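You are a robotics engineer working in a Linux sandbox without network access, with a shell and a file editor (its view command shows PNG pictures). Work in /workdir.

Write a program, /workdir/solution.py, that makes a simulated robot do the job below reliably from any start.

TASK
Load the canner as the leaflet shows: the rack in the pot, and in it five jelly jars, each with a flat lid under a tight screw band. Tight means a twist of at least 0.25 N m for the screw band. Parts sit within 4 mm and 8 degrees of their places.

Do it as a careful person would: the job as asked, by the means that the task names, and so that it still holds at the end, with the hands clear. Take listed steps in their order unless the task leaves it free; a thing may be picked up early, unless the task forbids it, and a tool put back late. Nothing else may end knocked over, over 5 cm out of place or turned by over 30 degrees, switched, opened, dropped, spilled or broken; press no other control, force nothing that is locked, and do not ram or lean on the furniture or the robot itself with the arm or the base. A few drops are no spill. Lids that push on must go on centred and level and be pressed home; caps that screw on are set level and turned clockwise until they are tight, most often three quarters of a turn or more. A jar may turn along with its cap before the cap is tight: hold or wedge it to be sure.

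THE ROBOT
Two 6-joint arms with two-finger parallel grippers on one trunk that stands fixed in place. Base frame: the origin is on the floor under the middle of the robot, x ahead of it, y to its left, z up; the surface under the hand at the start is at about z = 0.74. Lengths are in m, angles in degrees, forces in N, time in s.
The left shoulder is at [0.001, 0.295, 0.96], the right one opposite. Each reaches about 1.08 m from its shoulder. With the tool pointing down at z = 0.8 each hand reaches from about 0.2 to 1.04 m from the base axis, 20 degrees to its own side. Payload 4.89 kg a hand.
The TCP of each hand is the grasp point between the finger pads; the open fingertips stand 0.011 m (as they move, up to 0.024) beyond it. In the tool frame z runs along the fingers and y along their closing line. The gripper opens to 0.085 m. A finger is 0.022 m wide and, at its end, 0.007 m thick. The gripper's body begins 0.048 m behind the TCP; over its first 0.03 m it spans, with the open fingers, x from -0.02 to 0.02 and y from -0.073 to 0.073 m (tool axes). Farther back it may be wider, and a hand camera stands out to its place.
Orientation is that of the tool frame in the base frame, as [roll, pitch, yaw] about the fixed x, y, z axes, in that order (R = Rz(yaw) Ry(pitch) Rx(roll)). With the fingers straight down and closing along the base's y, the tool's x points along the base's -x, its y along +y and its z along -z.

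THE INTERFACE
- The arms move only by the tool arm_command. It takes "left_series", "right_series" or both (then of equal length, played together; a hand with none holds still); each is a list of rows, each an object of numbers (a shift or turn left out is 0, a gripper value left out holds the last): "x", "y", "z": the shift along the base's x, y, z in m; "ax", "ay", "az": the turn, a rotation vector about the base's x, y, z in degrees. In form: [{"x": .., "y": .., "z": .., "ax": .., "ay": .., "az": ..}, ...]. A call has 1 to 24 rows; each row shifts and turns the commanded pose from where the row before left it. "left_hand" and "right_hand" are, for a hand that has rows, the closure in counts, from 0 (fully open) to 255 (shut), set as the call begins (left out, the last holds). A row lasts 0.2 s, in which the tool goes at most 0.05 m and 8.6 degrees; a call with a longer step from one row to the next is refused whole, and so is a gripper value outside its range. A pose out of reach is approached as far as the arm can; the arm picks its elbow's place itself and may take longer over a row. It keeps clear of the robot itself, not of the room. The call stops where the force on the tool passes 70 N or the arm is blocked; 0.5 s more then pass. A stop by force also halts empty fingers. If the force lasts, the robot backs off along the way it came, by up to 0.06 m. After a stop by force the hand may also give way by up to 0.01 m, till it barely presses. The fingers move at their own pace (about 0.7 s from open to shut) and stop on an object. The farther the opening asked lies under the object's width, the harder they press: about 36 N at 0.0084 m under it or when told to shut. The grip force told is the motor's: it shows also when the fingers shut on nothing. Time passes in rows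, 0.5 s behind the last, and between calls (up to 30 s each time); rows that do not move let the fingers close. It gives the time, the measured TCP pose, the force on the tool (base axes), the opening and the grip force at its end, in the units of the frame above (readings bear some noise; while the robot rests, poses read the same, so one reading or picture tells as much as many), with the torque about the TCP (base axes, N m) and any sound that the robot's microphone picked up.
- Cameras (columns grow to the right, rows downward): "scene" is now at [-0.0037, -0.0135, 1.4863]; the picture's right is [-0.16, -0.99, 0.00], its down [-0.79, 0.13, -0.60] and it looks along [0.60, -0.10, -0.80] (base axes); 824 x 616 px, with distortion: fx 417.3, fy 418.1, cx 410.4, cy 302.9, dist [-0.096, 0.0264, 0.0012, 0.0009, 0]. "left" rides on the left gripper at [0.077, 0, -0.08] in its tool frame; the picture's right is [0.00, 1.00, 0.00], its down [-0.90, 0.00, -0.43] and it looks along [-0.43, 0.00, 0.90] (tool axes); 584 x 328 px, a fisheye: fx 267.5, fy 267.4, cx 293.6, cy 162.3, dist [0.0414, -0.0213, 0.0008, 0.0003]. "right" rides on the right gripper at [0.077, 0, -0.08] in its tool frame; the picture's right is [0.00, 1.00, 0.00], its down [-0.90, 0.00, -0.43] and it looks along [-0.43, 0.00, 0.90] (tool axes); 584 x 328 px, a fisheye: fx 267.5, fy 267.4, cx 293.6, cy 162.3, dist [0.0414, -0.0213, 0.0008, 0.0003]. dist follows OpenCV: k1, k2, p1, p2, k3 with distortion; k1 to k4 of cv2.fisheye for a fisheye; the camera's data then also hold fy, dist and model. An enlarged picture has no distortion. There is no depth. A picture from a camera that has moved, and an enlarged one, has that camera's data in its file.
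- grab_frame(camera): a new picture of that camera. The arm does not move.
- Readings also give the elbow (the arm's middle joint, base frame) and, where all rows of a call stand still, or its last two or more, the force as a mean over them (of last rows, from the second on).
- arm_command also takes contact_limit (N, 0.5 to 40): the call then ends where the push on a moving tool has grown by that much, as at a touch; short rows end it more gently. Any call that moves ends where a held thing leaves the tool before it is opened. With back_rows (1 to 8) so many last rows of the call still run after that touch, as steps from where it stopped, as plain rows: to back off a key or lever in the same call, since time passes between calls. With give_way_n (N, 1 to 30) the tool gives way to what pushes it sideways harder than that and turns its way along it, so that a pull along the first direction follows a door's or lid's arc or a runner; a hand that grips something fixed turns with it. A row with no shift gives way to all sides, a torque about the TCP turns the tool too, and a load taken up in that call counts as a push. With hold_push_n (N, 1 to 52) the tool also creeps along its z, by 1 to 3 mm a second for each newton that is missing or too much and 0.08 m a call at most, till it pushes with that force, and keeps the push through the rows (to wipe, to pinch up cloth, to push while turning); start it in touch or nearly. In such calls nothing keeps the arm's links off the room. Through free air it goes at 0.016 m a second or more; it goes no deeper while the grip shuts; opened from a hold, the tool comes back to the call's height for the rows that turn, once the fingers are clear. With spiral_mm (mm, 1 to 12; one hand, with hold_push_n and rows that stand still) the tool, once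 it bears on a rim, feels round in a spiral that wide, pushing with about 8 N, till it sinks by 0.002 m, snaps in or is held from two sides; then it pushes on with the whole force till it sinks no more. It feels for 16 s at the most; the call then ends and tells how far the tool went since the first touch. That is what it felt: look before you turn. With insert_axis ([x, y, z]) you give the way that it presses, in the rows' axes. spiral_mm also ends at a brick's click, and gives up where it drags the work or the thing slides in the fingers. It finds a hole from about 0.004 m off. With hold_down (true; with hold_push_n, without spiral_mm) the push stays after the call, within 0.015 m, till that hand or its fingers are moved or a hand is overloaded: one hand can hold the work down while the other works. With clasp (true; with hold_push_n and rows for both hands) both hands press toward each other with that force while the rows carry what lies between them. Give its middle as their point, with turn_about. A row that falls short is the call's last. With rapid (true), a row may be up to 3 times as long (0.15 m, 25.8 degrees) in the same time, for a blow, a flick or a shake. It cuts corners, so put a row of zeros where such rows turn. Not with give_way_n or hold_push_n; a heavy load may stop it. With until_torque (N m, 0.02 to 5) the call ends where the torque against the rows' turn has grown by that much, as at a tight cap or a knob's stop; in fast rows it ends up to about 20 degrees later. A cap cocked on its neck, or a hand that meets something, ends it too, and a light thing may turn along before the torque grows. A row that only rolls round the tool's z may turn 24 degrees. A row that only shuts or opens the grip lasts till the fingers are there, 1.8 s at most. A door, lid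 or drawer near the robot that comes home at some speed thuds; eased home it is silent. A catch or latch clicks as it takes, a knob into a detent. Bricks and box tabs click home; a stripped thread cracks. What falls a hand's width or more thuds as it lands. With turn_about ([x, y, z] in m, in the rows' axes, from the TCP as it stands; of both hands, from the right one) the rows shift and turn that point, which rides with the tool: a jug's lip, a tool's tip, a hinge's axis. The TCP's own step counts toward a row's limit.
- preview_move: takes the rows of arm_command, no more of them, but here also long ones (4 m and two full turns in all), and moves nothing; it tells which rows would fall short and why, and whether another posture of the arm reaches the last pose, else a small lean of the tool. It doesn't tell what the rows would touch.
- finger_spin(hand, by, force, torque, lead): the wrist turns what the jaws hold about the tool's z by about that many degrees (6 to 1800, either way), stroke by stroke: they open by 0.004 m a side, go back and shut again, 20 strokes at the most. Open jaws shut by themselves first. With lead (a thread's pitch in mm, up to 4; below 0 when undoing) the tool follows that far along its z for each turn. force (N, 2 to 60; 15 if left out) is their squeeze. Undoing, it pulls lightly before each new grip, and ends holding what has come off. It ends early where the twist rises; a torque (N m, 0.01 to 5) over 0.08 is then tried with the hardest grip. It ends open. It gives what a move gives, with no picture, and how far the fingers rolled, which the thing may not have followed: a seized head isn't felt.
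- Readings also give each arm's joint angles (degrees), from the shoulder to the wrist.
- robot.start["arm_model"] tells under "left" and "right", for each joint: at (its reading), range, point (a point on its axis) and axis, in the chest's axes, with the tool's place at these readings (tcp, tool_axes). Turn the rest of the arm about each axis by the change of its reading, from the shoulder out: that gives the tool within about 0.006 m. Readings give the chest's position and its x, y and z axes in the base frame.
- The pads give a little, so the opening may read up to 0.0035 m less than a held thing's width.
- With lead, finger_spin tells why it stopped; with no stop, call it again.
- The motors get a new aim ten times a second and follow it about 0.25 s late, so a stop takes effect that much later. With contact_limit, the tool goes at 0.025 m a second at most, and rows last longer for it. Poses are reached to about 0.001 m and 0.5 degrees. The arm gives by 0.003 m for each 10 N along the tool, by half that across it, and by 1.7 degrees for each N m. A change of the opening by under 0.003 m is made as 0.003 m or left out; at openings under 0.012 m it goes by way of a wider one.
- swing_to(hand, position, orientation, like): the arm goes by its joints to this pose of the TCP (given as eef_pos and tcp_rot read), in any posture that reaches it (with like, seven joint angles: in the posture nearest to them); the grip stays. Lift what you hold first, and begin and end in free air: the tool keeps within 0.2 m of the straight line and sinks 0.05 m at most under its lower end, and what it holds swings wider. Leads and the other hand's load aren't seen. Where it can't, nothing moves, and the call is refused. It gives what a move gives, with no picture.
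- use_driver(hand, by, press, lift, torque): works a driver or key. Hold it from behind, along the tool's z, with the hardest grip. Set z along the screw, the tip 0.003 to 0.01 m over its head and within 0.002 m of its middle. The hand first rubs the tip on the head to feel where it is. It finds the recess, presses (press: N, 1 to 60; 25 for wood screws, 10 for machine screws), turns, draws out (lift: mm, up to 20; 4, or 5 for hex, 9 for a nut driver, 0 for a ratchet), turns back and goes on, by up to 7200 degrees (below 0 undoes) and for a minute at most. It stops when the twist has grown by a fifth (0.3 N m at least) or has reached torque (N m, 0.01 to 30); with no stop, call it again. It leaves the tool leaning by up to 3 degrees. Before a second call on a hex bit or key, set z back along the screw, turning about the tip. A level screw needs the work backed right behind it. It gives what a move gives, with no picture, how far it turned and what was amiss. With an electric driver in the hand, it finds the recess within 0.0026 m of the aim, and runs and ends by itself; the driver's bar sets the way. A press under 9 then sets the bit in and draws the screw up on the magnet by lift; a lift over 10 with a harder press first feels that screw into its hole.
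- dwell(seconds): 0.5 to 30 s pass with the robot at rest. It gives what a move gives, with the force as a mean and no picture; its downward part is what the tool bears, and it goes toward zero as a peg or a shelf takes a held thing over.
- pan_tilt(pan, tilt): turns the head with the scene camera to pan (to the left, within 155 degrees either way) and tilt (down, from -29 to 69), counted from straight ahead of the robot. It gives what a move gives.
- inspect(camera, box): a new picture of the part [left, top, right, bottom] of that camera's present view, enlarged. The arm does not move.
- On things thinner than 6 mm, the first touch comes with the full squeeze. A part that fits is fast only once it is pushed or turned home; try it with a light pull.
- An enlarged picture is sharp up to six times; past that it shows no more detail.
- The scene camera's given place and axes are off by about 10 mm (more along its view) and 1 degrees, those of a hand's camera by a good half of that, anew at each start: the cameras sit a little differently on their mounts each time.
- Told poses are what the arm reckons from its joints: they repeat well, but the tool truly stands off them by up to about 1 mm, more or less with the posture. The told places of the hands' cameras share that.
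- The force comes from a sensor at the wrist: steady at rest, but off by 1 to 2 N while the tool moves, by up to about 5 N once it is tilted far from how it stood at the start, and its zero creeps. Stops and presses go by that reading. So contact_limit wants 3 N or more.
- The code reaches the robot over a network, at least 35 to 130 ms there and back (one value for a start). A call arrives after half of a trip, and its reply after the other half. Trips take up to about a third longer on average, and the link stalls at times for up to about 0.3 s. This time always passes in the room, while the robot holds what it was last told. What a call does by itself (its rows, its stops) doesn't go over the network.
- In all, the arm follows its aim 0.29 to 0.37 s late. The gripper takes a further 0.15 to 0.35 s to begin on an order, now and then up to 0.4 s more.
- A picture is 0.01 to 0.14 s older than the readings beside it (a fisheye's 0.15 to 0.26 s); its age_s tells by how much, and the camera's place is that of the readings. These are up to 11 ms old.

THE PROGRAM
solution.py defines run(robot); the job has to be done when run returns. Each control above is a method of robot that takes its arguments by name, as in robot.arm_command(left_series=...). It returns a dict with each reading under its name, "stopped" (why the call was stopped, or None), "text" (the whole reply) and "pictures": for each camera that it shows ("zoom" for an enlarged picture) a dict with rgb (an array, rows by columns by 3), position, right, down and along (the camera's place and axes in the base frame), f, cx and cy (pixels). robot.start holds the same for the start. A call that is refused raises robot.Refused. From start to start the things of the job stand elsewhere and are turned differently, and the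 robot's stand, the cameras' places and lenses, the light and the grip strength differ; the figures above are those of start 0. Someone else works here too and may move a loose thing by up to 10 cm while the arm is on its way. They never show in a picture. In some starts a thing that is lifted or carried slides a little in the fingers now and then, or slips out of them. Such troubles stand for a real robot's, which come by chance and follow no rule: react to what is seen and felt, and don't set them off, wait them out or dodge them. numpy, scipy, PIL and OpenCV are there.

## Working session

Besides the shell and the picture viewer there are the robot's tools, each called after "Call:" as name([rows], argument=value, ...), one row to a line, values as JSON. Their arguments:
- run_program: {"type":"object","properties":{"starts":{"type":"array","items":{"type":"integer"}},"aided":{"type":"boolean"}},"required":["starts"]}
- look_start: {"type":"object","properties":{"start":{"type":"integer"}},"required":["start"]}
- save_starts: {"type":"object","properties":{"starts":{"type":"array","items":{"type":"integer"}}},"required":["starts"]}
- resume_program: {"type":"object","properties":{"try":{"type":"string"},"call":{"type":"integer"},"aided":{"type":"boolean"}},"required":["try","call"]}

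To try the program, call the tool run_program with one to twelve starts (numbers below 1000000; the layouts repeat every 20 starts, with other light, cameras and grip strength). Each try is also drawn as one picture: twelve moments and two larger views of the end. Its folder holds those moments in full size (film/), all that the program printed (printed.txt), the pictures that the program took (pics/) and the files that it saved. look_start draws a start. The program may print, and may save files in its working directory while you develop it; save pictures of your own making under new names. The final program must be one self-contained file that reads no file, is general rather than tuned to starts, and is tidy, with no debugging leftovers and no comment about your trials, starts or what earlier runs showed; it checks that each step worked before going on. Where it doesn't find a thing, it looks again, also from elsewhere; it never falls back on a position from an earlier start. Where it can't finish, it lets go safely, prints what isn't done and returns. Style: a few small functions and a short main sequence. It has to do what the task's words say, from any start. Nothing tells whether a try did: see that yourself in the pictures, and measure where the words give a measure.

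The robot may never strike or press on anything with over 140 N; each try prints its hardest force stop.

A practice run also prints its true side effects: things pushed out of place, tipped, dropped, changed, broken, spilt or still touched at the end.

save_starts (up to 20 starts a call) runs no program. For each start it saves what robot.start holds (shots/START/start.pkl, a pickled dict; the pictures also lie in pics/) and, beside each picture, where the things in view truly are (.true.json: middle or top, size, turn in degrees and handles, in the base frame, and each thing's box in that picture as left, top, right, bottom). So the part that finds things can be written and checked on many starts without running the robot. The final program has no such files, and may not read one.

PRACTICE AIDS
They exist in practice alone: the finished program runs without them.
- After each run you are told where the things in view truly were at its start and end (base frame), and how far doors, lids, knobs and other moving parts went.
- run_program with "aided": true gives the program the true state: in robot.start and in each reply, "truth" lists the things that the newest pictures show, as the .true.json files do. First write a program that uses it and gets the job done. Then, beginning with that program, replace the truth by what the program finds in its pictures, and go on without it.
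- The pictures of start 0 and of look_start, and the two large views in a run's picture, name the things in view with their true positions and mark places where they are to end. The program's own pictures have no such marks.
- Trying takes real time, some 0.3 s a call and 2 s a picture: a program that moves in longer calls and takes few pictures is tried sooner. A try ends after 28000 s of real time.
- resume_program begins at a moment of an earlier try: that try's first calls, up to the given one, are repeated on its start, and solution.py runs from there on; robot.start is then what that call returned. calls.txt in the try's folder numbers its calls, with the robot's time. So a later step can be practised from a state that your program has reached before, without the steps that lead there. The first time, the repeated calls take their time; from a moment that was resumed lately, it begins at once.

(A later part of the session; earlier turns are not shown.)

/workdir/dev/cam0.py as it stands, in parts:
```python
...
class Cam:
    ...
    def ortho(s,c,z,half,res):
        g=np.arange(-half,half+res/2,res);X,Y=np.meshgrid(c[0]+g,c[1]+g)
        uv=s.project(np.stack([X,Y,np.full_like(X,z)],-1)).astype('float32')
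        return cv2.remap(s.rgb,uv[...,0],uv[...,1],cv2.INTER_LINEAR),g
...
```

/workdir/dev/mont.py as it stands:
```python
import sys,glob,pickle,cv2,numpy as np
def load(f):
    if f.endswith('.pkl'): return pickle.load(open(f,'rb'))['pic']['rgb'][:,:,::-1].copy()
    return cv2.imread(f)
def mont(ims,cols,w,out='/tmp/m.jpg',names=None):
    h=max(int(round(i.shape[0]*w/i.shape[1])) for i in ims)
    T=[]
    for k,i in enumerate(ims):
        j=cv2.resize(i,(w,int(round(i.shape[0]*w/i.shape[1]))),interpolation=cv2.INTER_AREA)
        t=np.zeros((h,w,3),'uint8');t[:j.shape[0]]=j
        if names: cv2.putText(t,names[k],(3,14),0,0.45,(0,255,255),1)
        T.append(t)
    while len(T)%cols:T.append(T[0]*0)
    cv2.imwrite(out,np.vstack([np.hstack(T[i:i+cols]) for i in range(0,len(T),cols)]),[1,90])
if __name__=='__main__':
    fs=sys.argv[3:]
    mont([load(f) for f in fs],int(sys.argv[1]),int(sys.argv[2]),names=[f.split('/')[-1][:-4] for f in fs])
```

View /tmp/m.jpg

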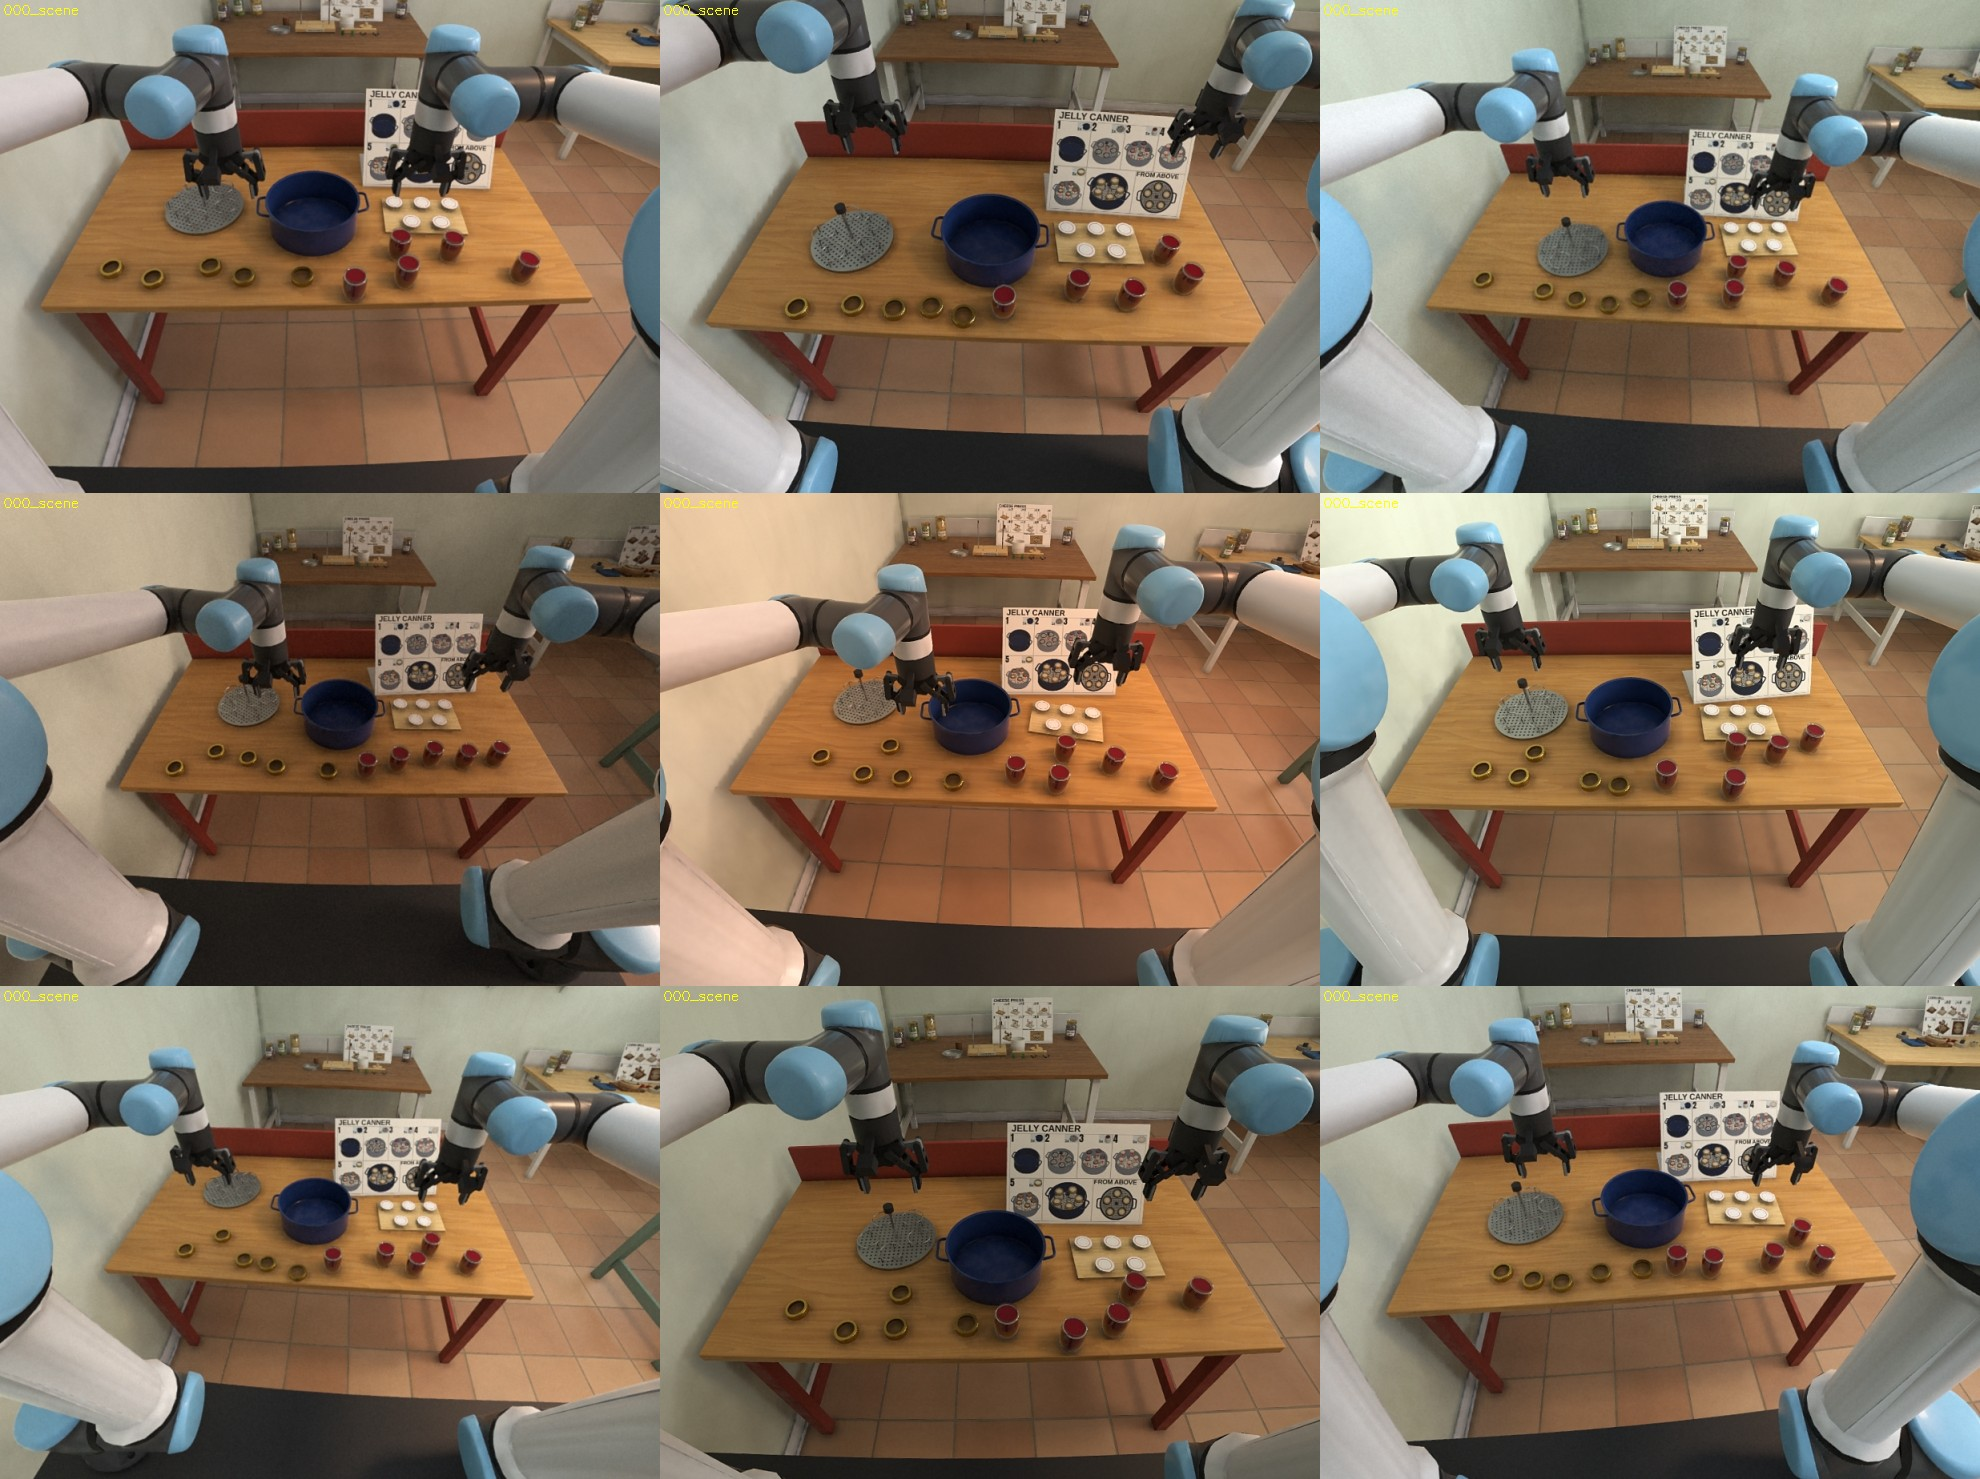

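```bash
cd /workdir/dev; python3 mont.py 4 500 ../shots/{10,11,12,13,14,15,16,17,18,19}/pics/000_scene.png; python3 - <<'E'
import json,numpy as np,pickle
for s in range(20):
    T=json.load(open(f'/workdir/shots/{s}/pics/000_scene.true.json'))['things']
    st=pickle.load(open(f'/workdir/shots/{s}/start.pkl','rb'))
    g=lambda n:[t for t in T if t['name']==n]
    f=lambda t:'%.2f,%.2f'%tuple(t['centre'][:2])
    print(s,'pot',f(g('canner pot')[0]),g('canner pot')[0]['yaw'],'rack',f(g('jar rack')[0]) if g('jar rack') else '', 'J',' '.join(f(t) for t in g('jelly jar')),'L',' '.join(f(t) for t in g('flat lid')),'B',' '.join(f(t) for t in g('screw band')), 'H',np.round(st['left_eef_pos'],2),np.round(st['right_eef_pos'],2))
E
```

```text
0 pot 0.62,-0.11 -86.0 rack 0.64,0.23 J 0.40,-0.21 0.37,-0.29 0.44,-0.40 0.49,-0.53 0.48,-0.63 L 0.69,-0.35 0.70,-0.44 0.72,-0.52 0.61,-0.41 0.63,-0.49 B 0.40,-0.11 0.43,-0.02 0.41,0.09 0.57,0.43 H [0.56 0.03 1.07] [ 0.55 -0.42  1.11]
1 pot 0.81,-0.01 -87.0 rack 0.89,0.32 J 0.56,-0.11 0.60,-0.24 0.69,-0.24 0.68,-0.38 0.60,-0.55 L 0.88,-0.26 0.88,-0.34 0.87,-0.43 0.80,-0.29 0.79,-0.38 B 0.61,0.02 0.61,0.17 0.65,0.26 0.65,0.52 H [0.59 0.15 1.04] [ 0.59 -0.22  1.04]
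2 pot 0.64,0.02 -94.0 rack 0.67,0.41 J 0.45,-0.02 0.51,-0.20 0.48,-0.33 0.64,-0.47 0.54,-0.50 L 0.72,-0.20 0.72,-0.29 0.72,-0.38 0.64,-0.25 0.64,-0.33 B 0.43,0.07 0.45,0.15 0.44,0.24 0.45,0.35 H [0.59 0.25 1.11] [ 0.66 -0.43  1.07]
3 pot 0.70,0.01 -87.0 rack 0.68,0.31 J 0.49,-0.03 0.60,-0.21 0.50,-0.19 0.52,-0.48 0.58,-0.35 L 0.79,-0.22 0.79,-0.31 0.80,-0.39 0.71,-0.27 0.71,-0.36 B 0.50,0.07 0.47,0.16 0.48,0.26 0.50,0.36 H [0.57 0.24 1.06] [ 0.6  -0.26  1.02]
4 pot 0.71,-0.02 -91.0 rack 0.81,0.32 J 0.50,-0.10 0.55,-0.31 0.53,-0.20 0.54,-0.41 0.55,-0.52 L 0.80,-0.25 0.80,-0.34 0.80,-0.42 0.72,-0.29 0.72,-0.38 B 0.50,0.02 0.52,0.18 0.57,0.39 0.55,0.27 H [0.54 0.14 1.02] [ 0.54 -0.37  1.05]
5 pot 0.76,0.08 -84.0 rack 0.87,0.46 J 0.53,-0.17 0.56,-0.06 0.55,-0.48 0.65,-0.21 0.60,-0.34 L 0.85,-0.16 0.84,-0.24 0.83,-0.33 0.76,-0.19 0.75,-0.27 B 0.54,0.11 0.66,0.32 0.54,0.26 0.55,0.38 H [0.54 0.16 1.02] [ 0.59 -0.22  1.08]
6 pot 0.76,0.06 -85.0 rack 0.83,0.38 J 0.55,-0.04 0.52,-0.21 0.65,-0.24 0.64,-0.35 0.68,-0.47 L 0.82,-0.20 0.82,-0.28 0.82,-0.37 0.73,-0.24 0.73,-0.32 B 0.54,0.08 0.55,0.16 0.65,0.33 0.56,0.36 H [0.67 0.31 1.04] [ 0.65 -0.25  1.05]
7 pot 0.76,0.09 90.0 rack 0.92,0.45 J 0.55,0.01 0.64,-0.31 0.58,-0.15 0.55,-0.25 0.57,-0.43 L 0.84,-0.18 0.85,-0.27 0.85,-0.35 0.76,-0.23 0.77,-0.32 B 0.52,0.12 0.54,0.22 0.55,0.30 0.58,0.51 H [0.55 0.33 1.06] [ 0.51 -0.23  1.08]
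8 pot 0.64,0.00 -90.0 rack 0.76,0.29 J 0.45,-0.02 0.41,-0.17 0.45,-0.27 0.54,-0.34 0.52,-0.50 L 0.71,-0.25 0.71,-0.34 0.71,-0.42 0.63,-0.29 0.63,-0.38 B 0.46,0.07 0.45,0.36 0.56,0.25 0.46,0.24 H [0.53 0.19 1.11] [ 0.52 -0.33  1.09]
9 pot 0.76,-0.08 -81.0 rack 0.80,0.30 J 0.56,-0.15 0.54,-0.24 0.63,-0.52 0.55,-0.41 0.53,-0.54 L 0.83,-0.32 0.82,-0.41 0.81,-0.49 0.74,-0.36 0.73,-0.44 B 0.56,-0.05 0.56,0.06 0.54,0.16 0.55,0.24 H [0.62 0.15 1.05] [ 0.59 -0.37  1.01]
10 pot 0.60,0.12 180.0 rack 0.64,0.40 J 0.57,-0.07 0.45,-0.10 0.39,-0.21 0.49,-0.32 0.44,-0.45 L 0.66,-0.18 0.67,-0.27 0.68,-0.35 0.58,-0.23 0.59,-0.32 B 0.40,0.00 0.39,0.16 0.45,0.30 0.38,0.39 H [0.57 0.29 1.01] [ 0.5  -0.25  1.11]
11 pot 0.67,-0.05 -84.0 rack 0.76,0.31 J 0.46,-0.16 0.51,-0.46 0.55,-0.37 0.46,-0.29 0.44,-0.58 L 0.71,-0.29 0.71,-0.38 0.71,-0.47 0.63,-0.34 0.63,-0.42 B 0.45,-0.06 0.45,0.12 0.42,0.27 0.52,0.40 H [0.55 0.11 1.1 ] [ 0.54 -0.35  1.11]
12 pot 0.78,0.01 -91.0 rack 0.96,0.31 J 0.58,-0.05 0.59,-0.22 0.69,-0.23 0.59,-0.48 0.63,-0.38 L 0.89,-0.22 0.89,-0.31 0.88,-0.39 0.81,-0.26 0.80,-0.34 B 0.59,0.14 0.68,0.26 0.70,0.41 0.58,0.37 H [0.53 0.18 1.08] [ 0.63 -0.25  1.06]
13 pot 0.77,-0.09 -92.0 rack 0.85,0.32 J 0.56,-0.12 0.61,-0.30 0.61,-0.40 0.56,-0.21 0.59,-0.54 L 0.79,-0.31 0.80,-0.40 0.82,-0.48 0.71,-0.37 0.73,-0.45 B 0.54,-0.03 0.59,0.07 0.60,0.20 0.69,0.13 H [0.62 0.1  1.03] [ 0.61 -0.53  1.03]
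14 pot 0.59,-0.07 -88.0 rack 0.73,0.27 J 0.41,-0.15 0.39,-0.28 0.43,-0.48 0.41,-0.39 0.48,-0.29 L 0.68,-0.29 0.68,-0.37 0.68,-0.46 0.60,-0.33 0.59,-0.41 B 0.39,-0.06 0.40,0.05 0.43,0.14 0.40,0.26 H [0.56 0.08 1.02] [ 0.43 -0.42  1.06]
15 pot 0.74,-0.14 -90.0 rack 0.89,0.21 J 0.62,-0.39 0.55,-0.28 0.56,-0.61 0.54,-0.47 0.69,-0.65 L 0.84,-0.38 0.82,-0.46 0.79,-0.54 0.75,-0.40 0.72,-0.48 B 0.52,-0.15 0.55,-0.01 0.66,0.20 0.55,0.15 H [0.56 0.04 1.06] [ 0.55 -0.54  1.05]
16 pot 0.64,-0.08 -94.0 rack 0.72,0.31 J 0.44,-0.14 0.45,-0.26 0.46,-0.55 0.53,-0.39 0.45,-0.41 L 0.72,-0.30 0.71,-0.39 0.70,-0.47 0.63,-0.34 0.62,-0.42 B 0.42,-0.05 0.45,0.05 0.46,0.14 0.46,0.23 H [0.47 0.01 1.1 ] [ 0.61 -0.48  1.04]
17 pot 0.81,-0.07 -99.0 rack 0.90,0.38 J 0.59,-0.17 0.60,-0.26 0.70,-0.36 0.75,-0.62 0.69,-0.48 L 0.92,-0.34 0.92,-0.42 0.92,-0.51 0.83,-0.38 0.83,-0.47 B 0.60,-0.02 0.61,0.07 0.59,0.16 0.62,0.26 H [0.55 0.13 1.03] [ 0.47 -0.37  1.02]
18 pot 0.64,-0.12 -93.0 rack 0.69,0.26 J 0.43,-0.17 0.44,-0.29 0.55,-0.37 0.49,-0.49 0.50,-0.65 L 0.74,-0.39 0.74,-0.47 0.73,-0.56 0.66,-0.42 0.65,-0.51 B 0.43,-0.08 0.45,0.02 0.48,0.10 0.46,0.23 H [0.55 0.08 1.09] [ 0.53 -0.52  1.09]
19 pot 0.72,0.02 -97.0 rack 0.80,0.36 J 0.50,-0.10 0.49,-0.21 0.59,-0.20 0.49,-0.36 0.60,-0.38 L 0.79,-0.21 0.80,-0.30 0.81,-0.38 0.71,-0.27 0.72,-0.35 B 0.50,-0.00 0.49,0.09 0.51,0.23 0.54,0.41 H [0.52 0.2  1.1 ] [ 0.56 -0.3   1.04]
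```

View /tmp/m.jpg

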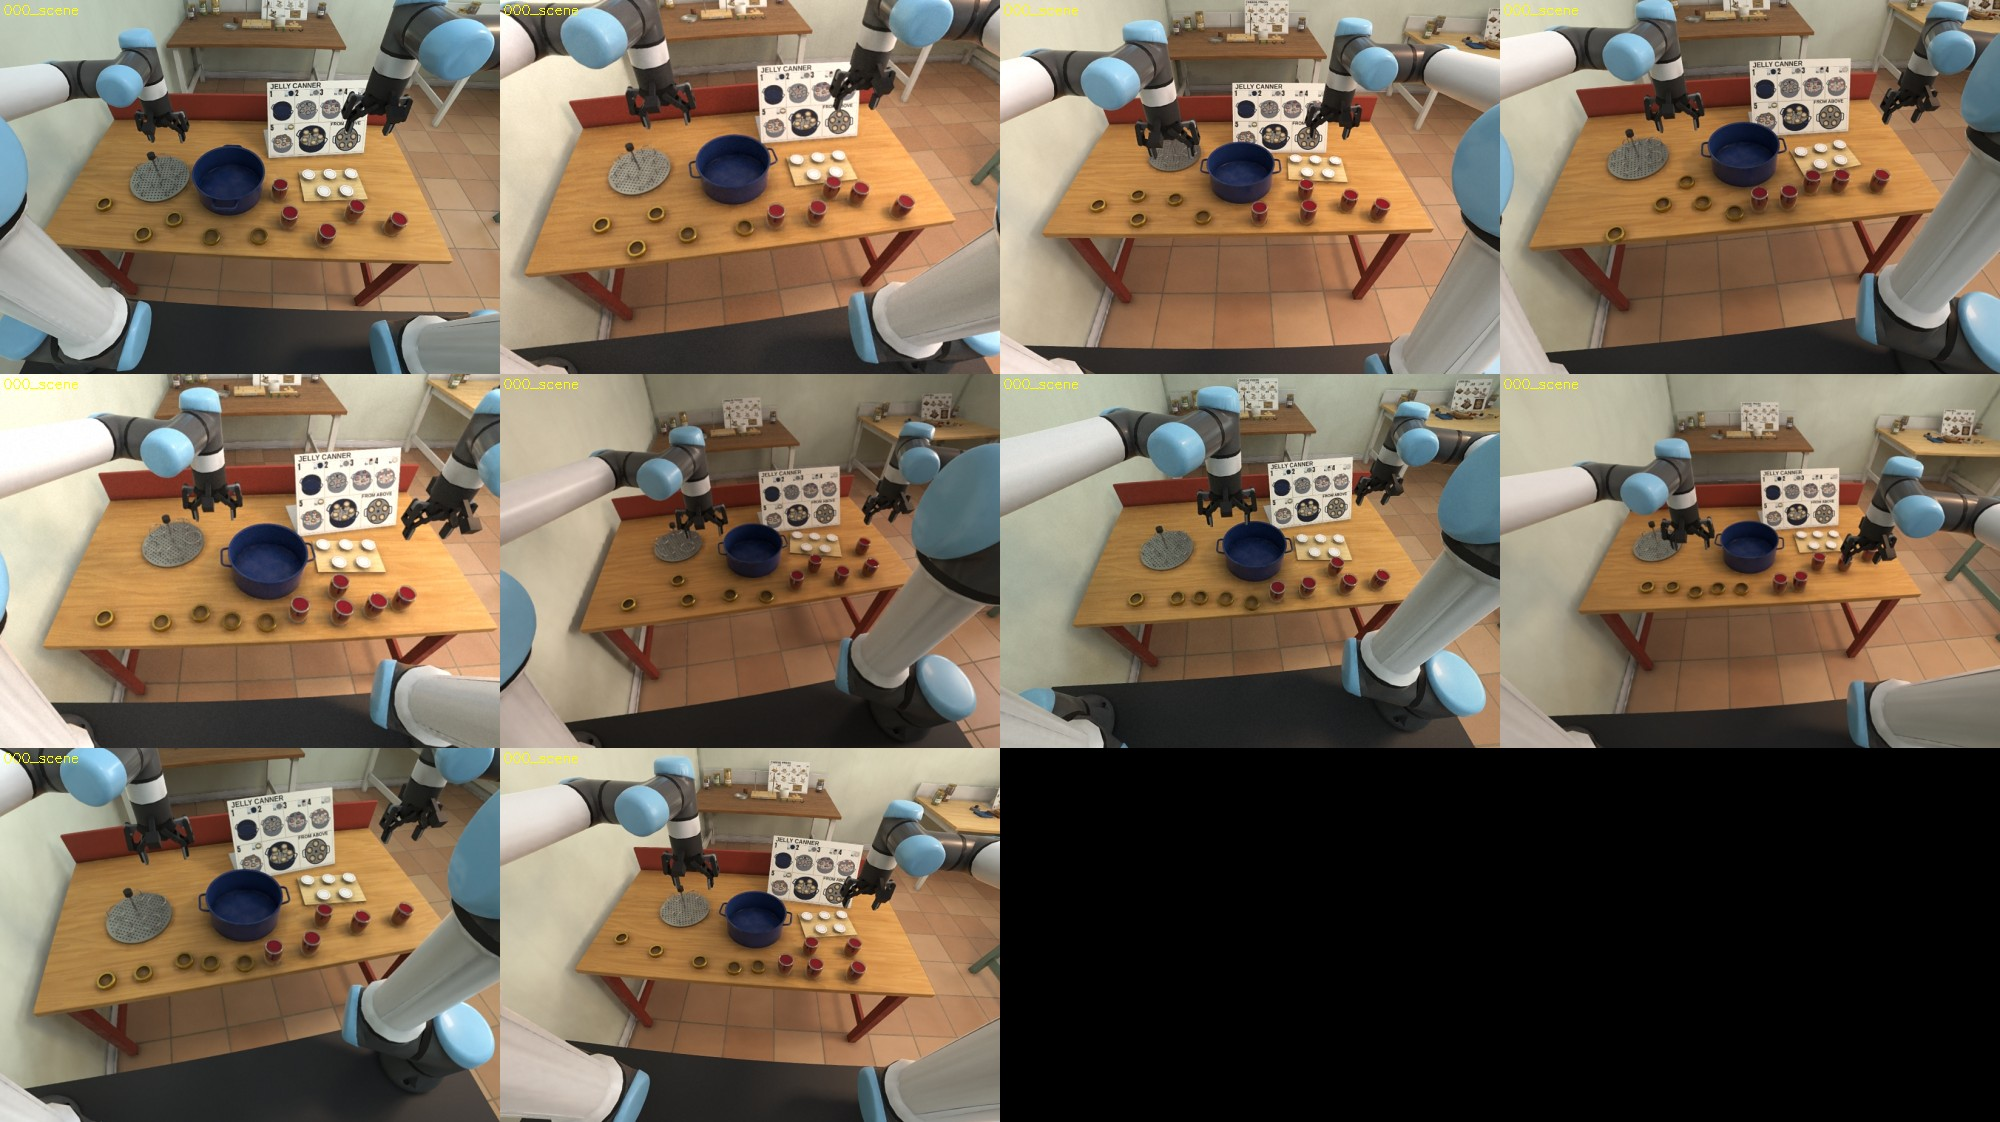

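```bash
cd /workdir; ls runs/012_start0 runs/011_start0; cat runs/012_start0/log.txt | cut -c1-230; cat runs/012_start0/printed.txt | tail; ls runs/005_start0
```

```text
runs/011_start0:
calls.txt
film
film.png
log.txt
pics
printed.txt
solution.py

runs/012_start0:
calls.txt
film
film.png
log.txt
pics
printed.txt
solution.py
 138.6 l cmd [0.561, -0.1632, 0.8812] [-179.2, 0.6, -165.5] F [0.3, 0.0, -0.1] T [-0.01, 0.05, 0.01] w 0.0459 0.2  
     pot [0.617, -0.112, 0.79] y-86.0 t0 | ack [0.619, -0.114, 0.814] y-86.0 t0 | jar [0.56, -0.164, 0.793] y-133.0 t0 | and [0.56, -0.164, 0.828] y-135.0 t0 REL -96.0
 140.1 l level [0.5609, -0.1634, 0.881] [-179.9, 0.2, -165.5] F [0.6, -0.1, 0.3] T [0.03, 0.08, 0.01] w 0.0459 0.0  
 142.8 l go [0.5603, -0.1643, 0.8659] [179.9, -0.1, -89.9] F [0.1, -0.2, 1.2] T [0.04, 0.01, 0.02] w 0.0459 0.1  
 144.9 l touch [0.5604, -0.1642, 0.8575] [179.9, 0.0, -90.0] F [-0.1, -0.2, 1.7] T [0.01, -0.04, 0.02] w 0.0459 0.3 stopped in row 7 (left hand): the force on the tool changed by as much as was asked; the c 
 147.3 l press [0.5609, -0.165, 0.8569] [-179.9, -0.6, -90.0] F [-0.93, 0.89, 20.68] T [0.13, -0.02, 0.03] w 0.0453 3.7  
 149.5 l press [0.5612, -0.1653, 0.8556] [-179.5, -0.6, -90.0] F [-2.34, 2.01, 33.87] T [0.09, 0.02, -0.01] w 0.0495 10.2  
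 151.2 l press [0.5616, -0.1655, 0.8551] [-179.3, -0.7, -89.9] F [-2.73, 3.77, 44.1] T [0.16, 0.15, 0.02] w 0.0501 15.3  
 152.9 l press [0.5615, -0.1656, 0.8549] [-179.1, -0.7, -89.9] F [-1.37, 1.04, 47.4] T [0.19, 0.01, 0.02] w 0.0507 17.8  
 154.6 l press [0.5617, -0.1657, 0.8547] [-179.1, -0.7, -89.9] F [-1.57, 1.59, 49.35] T [0.17, 0.08, 0.03] w 0.0513 18.0  
 155.8 l turn [0.5614, -0.1656, 0.8547] [-179.0, -0.5, -99.6] F [-3.6, 0.9, 49.3] T [0.08, 0.02, 0.26] w 0.0513 19.1  
     pot [0.617, -0.112, 0.791] y-86.0 t0 | ack [0.619, -0.114, 0.814] y-86.0 t0 | jar [0.561, -0.165, 0.793] y-142.0 t0 | and [0.561, -0.165, 0.828] y-144.0 t0 REL -96.0
 157.6 l turn [0.5619, -0.166, 0.8538] [-178.8, -0.6, -109.7] F [-2.0, 1.8, 48.9] T [0.11, -0.09, 0.13] w 0.0531 19.6  
     pot [0.617, -0.112, 0.79] y-86.0 t0 | ack [0.619, -0.114, 0.814] y-86.0 t0 | jar [0.562, -0.165, 0.793] y-152.0 t0 | and [0.562, -0.165, 0.828] y-154.0 t0 REL -96.0
 159.4 l turn [0.5624, -0.1661, 0.8536] [-178.5, -0.2, -119.6] F [0.1, 0.4, 44.6] T [0.1, -0.05, 0.19] w 0.0525 19.0  
     pot [0.617, -0.112, 0.79] y-86.0 t0 | ack [0.619, -0.114, 0.814] y-86.0 t0 | jar [0.561, -0.164, 0.793] y-162.0 t0 | and [0.561, -0.164, 0.828] y-164.0 t0 REL -96.0
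 162.1 l up [0.5597, -0.1637, 0.8575] [-179.8, -0.4, -119.8] F [-1.2, -0.8, 17.7] T [0.15, 0.01, -0.03] w 0.0432 2.9  
 163.2 l up [0.5595, -0.1628, 0.8636] [180.0, -0.4, -119.8] F [0.0, 0.0, 0.4] T [0.01, -0.01, 0.01] w 0.0465 0.6 stopped in row 3 (left hand): the held thing left the tool; the commanded pose is now the  
     pot [0.617, -0.112, 0.79] y-86.0 t0 | ack [0.619, -0.114, 0.814] y-86.0 t0 | jar [0.56, -0.163, 0.793] y-161.0 t0 | and [0.56, -0.163, 0.828] y-164.0 t0 REL -97.0
 164.7 l level [0.5595, -0.1628, 0.8636] [179.8, 0.1, -119.8] F [0.5, 0.1, 0.3] T [-0.01, 0.06, 0.01] w 0.0465 0.0  
 166.0 l go [0.5601, -0.1628, 0.866] [-179.7, -0.1, -140.0] F [-0.4, -0.4, 0.0] T [0.06, -0.05, 0.01] w 0.0465 0.0  
 168.0 l touch [0.5604, -0.163, 0.8576] [-179.8, -0.1, -139.9] F [0.0, 0.0, 1.6] T [0.03, 0.02, 0.02] w 0.0465 0.1 stopped in row 7 (left hand): the force on the tool changed by as much as was asked; the c 
 169.8 l press [0.5607, -0.1638, 0.8576] [-179.8, 0.1, -139.9] F [-2.12, 1.86, 20.77] T [0.2, 0.25, 0.03] w 0.0435 7.0  
 172.3 l press [0.5609, -0.1637, 0.855] [-179.4, 0.1, -139.8] F [-3.59, 2.67, 37.64] T [0.27, 0.22, 0.02] w 0.0537 15.0  
 174.0 l press [0.5611, -0.1643, 0.8564] [-179.6, 0.2, -139.8] F [-3.69, 4.1, 51.98] T [0.35, 0.28, 0.0] w 0.048 15.6  
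 175.7 l press [0.5608, -0.164, 0.8561] [-179.2, 0.2, -139.8] F [-4.34, 4.09, 59.33] T [0.19, 0.23, 0.04] w 0.0489 18.9  
 177.4 l press [0.5608, -0.1641, 0.8559] [-179.0, 0.2, -139.8] F [-4.54, 4.27, 60.83] T [0.17, 0.18, 0.06] w 0.0495 20.2  
 179.2 l turn [0.5608, -0.1638, 0.8557] [-178.7, 0.4, -149.7] F [-5.2, 4.8, 61.7] T [0.03, 0.12, 0.25] w 0.0501 20.3  
     pot [0.617, -0.112, 0.79] y-86.0 t0 | ack [0.62, -0.115, 0.814] y-86.0 t0 | jar [0.562, -0.166, 0.793] y-171.0 t0 | and [0.562, -0.166, 0.828] y-173.0 t0 REL -96.0
 181.2 l turn [0.5613, -0.1638, 0.8548] [-178.5, 0.7, -159.7] F [-2.4, 4.6, 60.9] T [0.01, 0.16, 0.21] w 0.0528 24.9  
     pot [0.617, -0.112, 0.79] y-86.0 t0 | ack [0.62, -0.115, 0.814] y-86.0 t0 | jar [0.562, -0.166, 0.793] y180.0 t0 | and [0.562, -0.166, 0.828] y177.0 t0 REL -97.0
 183.1 l turn [0.5617, -0.164, 0.8553] [-178.1, 0.6, -169.8] F [-2.9, 1.7, 57.8] T [-0.22, 0.22, 0.23] w 0.0507 20.3  
     pot [0.617, -0.112, 0.791] y-86.0 t0 | ack [0.62, -0.115, 0.814] y-86.0 t0 | jar [0.562, -0.167, 0.793] y170.0 t0 | and [0.562, -0.167, 0.828] y167.0 t0 REL -97.0
 185.3 l up [0.5607, -0.1631, 0.8578] [-179.4, 0.3, -169.9] F [-0.5, -1.5, 2.3] T [0.16, 0.02, 0.02] w 0.0456 0.0 stopped in row 4 (left hand): the held thing left the tool; the commanded pose is now the  
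 186.7 l up [0.5613, -0.163, 0.8731] [-179.4, 0.3, -169.9] F [0.4, -0.4, 0.2] T [0.06, 0.05, 0.01] w 0.0456 0.1  
     pot [0.617, -0.112, 0.79] y-86.0 t0 | ack [0.62, -0.115, 0.814] y-86.0 t0 | jar [0.561, -0.166, 0.793] y170.0 t0 | and [0.561, -0.166, 0.828] y167.0 t0 REL -97.0
 188.1 l level [0.5614, -0.1632, 0.8731] [179.9, 0.0, -169.9] F [-0.1, -0.4, 0.2] T [0.07, -0.01, 0.01] w 0.0456 0.0  
 192.0 l go [0.561, -0.1665, 0.8664] [179.9, 0.1, -49.8] F [0.1, 0.3, 0.7] T [-0.03, 0.01, 0.03] w 0.0396 0.1  
 194.1 l touch [0.561, -0.1666, 0.8584] [179.9, 0.1, -50.0] F [0.4, -0.2, 1.5] T [0.01, 0.03, 0.01] w 0.0396 0.4 stopped in row 7 (left hand): the force on the tool changed by as much as was asked; the c 
 195.8 l press [0.5618, -0.1671, 0.8581] [179.9, -0.1, -50.0] F [-2.2, 2.69, 20.06] T [0.08, 0.13, 0.02] w 0.0405 4.2  
 198.1 l press [0.5617, -0.1675, 0.8578] [-179.8, -0.6, -50.0] F [-4.76, 3.56, 38.07] T [0.16, 0.19, 0.05] w 0.0408 7.5  
 201.1 l press [0.562, -0.1673, 0.857] [-179.9, -0.7, -50.0] F [-4.27, 2.15, 49.98] T [0.11, 0.26, 0.03] w 0.0441 14.2  
 203.8 l press [0.5621, -0.1678, 0.8534] [-179.6, -1.0, -49.8] F [-2.55, 2.3, 52.65] T [0.15, 0.12, 0.03] w 0.0555 26.0  
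 205.5 l press [0.5617, -0.1677, 0.8566] [-179.4, -1.2, -49.8] F [-5.16, 4.28, 65.04] T [0.34, 0.14, 0.03] w 0.0447 20.3  
 206.6 l turn [0.5622, -0.1668, 0.8565] [-179.1, -0.9, -59.2] F [-4.7, 5.0, 67.1] T [0.43, 0.01, 0.4] w 0.0447 19.4  
     pot [0.617, -0.112, 0.791] y-86.0 t0 | ack [0.621, -0.115, 0.814] y-85.0 t0 | jar [0.563, -0.166, 0.793] y160.0 t0 | and [0.563, -0.166, 0.828] y157.0 t0 REL -97.0
 207.9 l turn [0.5619, -0.1671, 0.8565] [-179.1, -0.9, -69.2] F [-5.3, 3.9, 65.7] T [0.38, 0.12, 0.46] w 0.0447 20.4  
     pot [0.617, -0.112, 0.79] y-86.0 t0 | ack [0.621, -0.115, 0.814] y-85.0 t0 | jar [0.563, -0.167, 0.793] y150.0 t0 | and [0.563, -0.167, 0.828] y147.0 t0 REL -97.0
 209.2 l turn [0.5615, -0.1668, 0.8564] [-178.7, -0.7, -79.4] F [-7.3, 4.8, 65.5] T [0.39, 0.11, 0.43] w 0.0447 19.7  
     pot [0.617, -0.112, 0.79] y-86.0 t0 | ack [0.621, -0.115, 0.814] y-85.0 t0 | jar [0.563, -0.167, 0.793] y140.0 t0 | and [0.563, -0.167, 0.828] y137.0 t0 REL -97.0
 211.8 l up [0.5615, -0.1665, 0.8566] [-179.1, -0.7, -79.9] F [1.3, -2.1, 28.1] T [0.1, -0.18, 0.03] w 0.0456 8.9  
 213.1 l up [0.5599, -0.1656, 0.8588] [-179.8, 0.0, -79.9] F [1.2, -1.1, 4.4] T [0.03, 0.02, 0.01] w 0.0363 0.1  
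     pot [0.617, -0.112, 0.79] y-86.0 t0 | ack [0.621, -0.115, 0.814] y-85.0 t0 | jar [0.561, -0.165, 0.793] y140.0 t0 | and [0.561, -0.165, 0.828] y136.0 t0 REL -98.0
calls.txt
film
film.png
log.txt
pics
printed.txt
shot_001_knob.pkl
shot_002_rackheld.pkl
shot_003_rackover.pkl
shot_004_rackin.pkl
shot_005_rackdone.pkl
shot_006_jarpre.pkl
shot_007_jarheld.pkl
shot_008_jarover.pkl
shot_009_jarin.pkl
shot_010_jardone.pkl
shot_011_lidpre.pkl
shot_012_lidheld.pkl
shot_013_lidover.pkl
shot_014_lidin.pkl
shot_015_liddone.pkl
shot_016_bandpre.pkl
shot_017_bandheld.pkl
shot_018_bandover.pkl
shot_019_bandin.pkl
solution.py
```

```bash
cd /workdir/dev; python3 mont.py 5 390 ../runs/005_start0/shot_*{knob,rackheld,rackover,rackdone,jarpre,jarheld,jarover,jardone,lidpre,lidheld,lidover,liddone,bandpre,bandheld,bandover}.pkl
```

```text
(no output)
```

View /tmp/m.jpg

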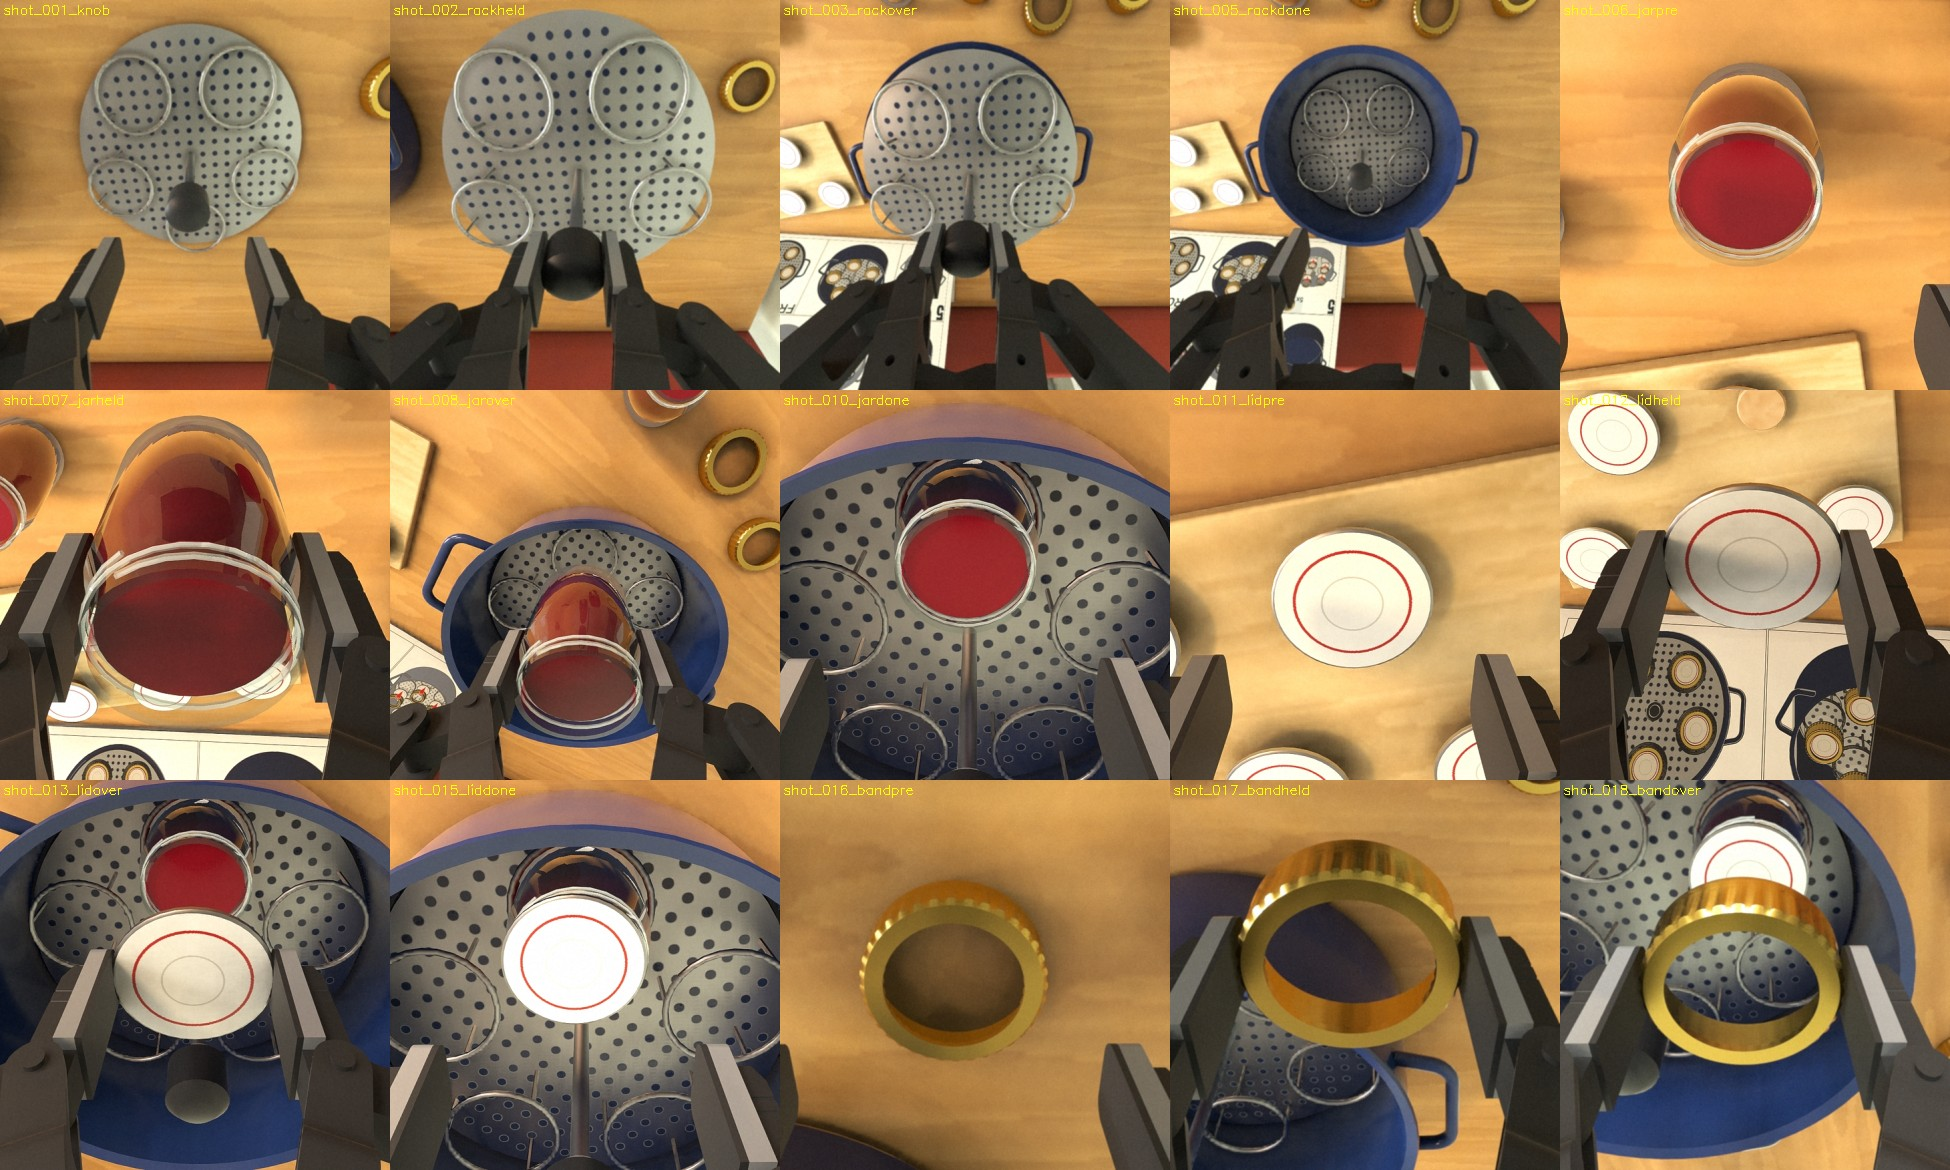

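```bash
cd /workdir/dev; cat > g4.py <<'E'
from cam0 import *
from mont import mont
import json
ims=[]
for s in [13,11,12,14,3,8,18,0]:
    st=pickle.load(open(f'/workdir/shots/{s}/start.pkl','rb'))
    T=json.load(open(f'/workdir/shots/{s}/pics/000_scene.true.json'))['things']
    pot=[t for t in T if t['name']=='canner pot'][0]['centre']
    cam=Cam(st['pictures']['scene'])
    c=np.array([pot[0]+0.2,pot[1]-0.2])
    im,g=cam.ortho(c,0.74,0.5,0.002)
    im=im.copy()
    f=lambda x,y:(int((x-c[0]+0.5)/0.002),int((y-c[1]+0.5)/0.002))
    for r in (0.127,0.17): cv2.circle(im,f(*pot[:2]),int(r/0.002),(0,255,0),1)
    for t in T:
        if t['name']=='flat lid': cv2.circle(im,f(*t['centre'][:2]),13,(0,0,255),1)
    ims.append(np.rot90(im[::-1],1)[:,::-1][:,::-1,::-1].copy())
mont(ims,4,500)
E
python3 g4.py
```

```text
(no output)
```

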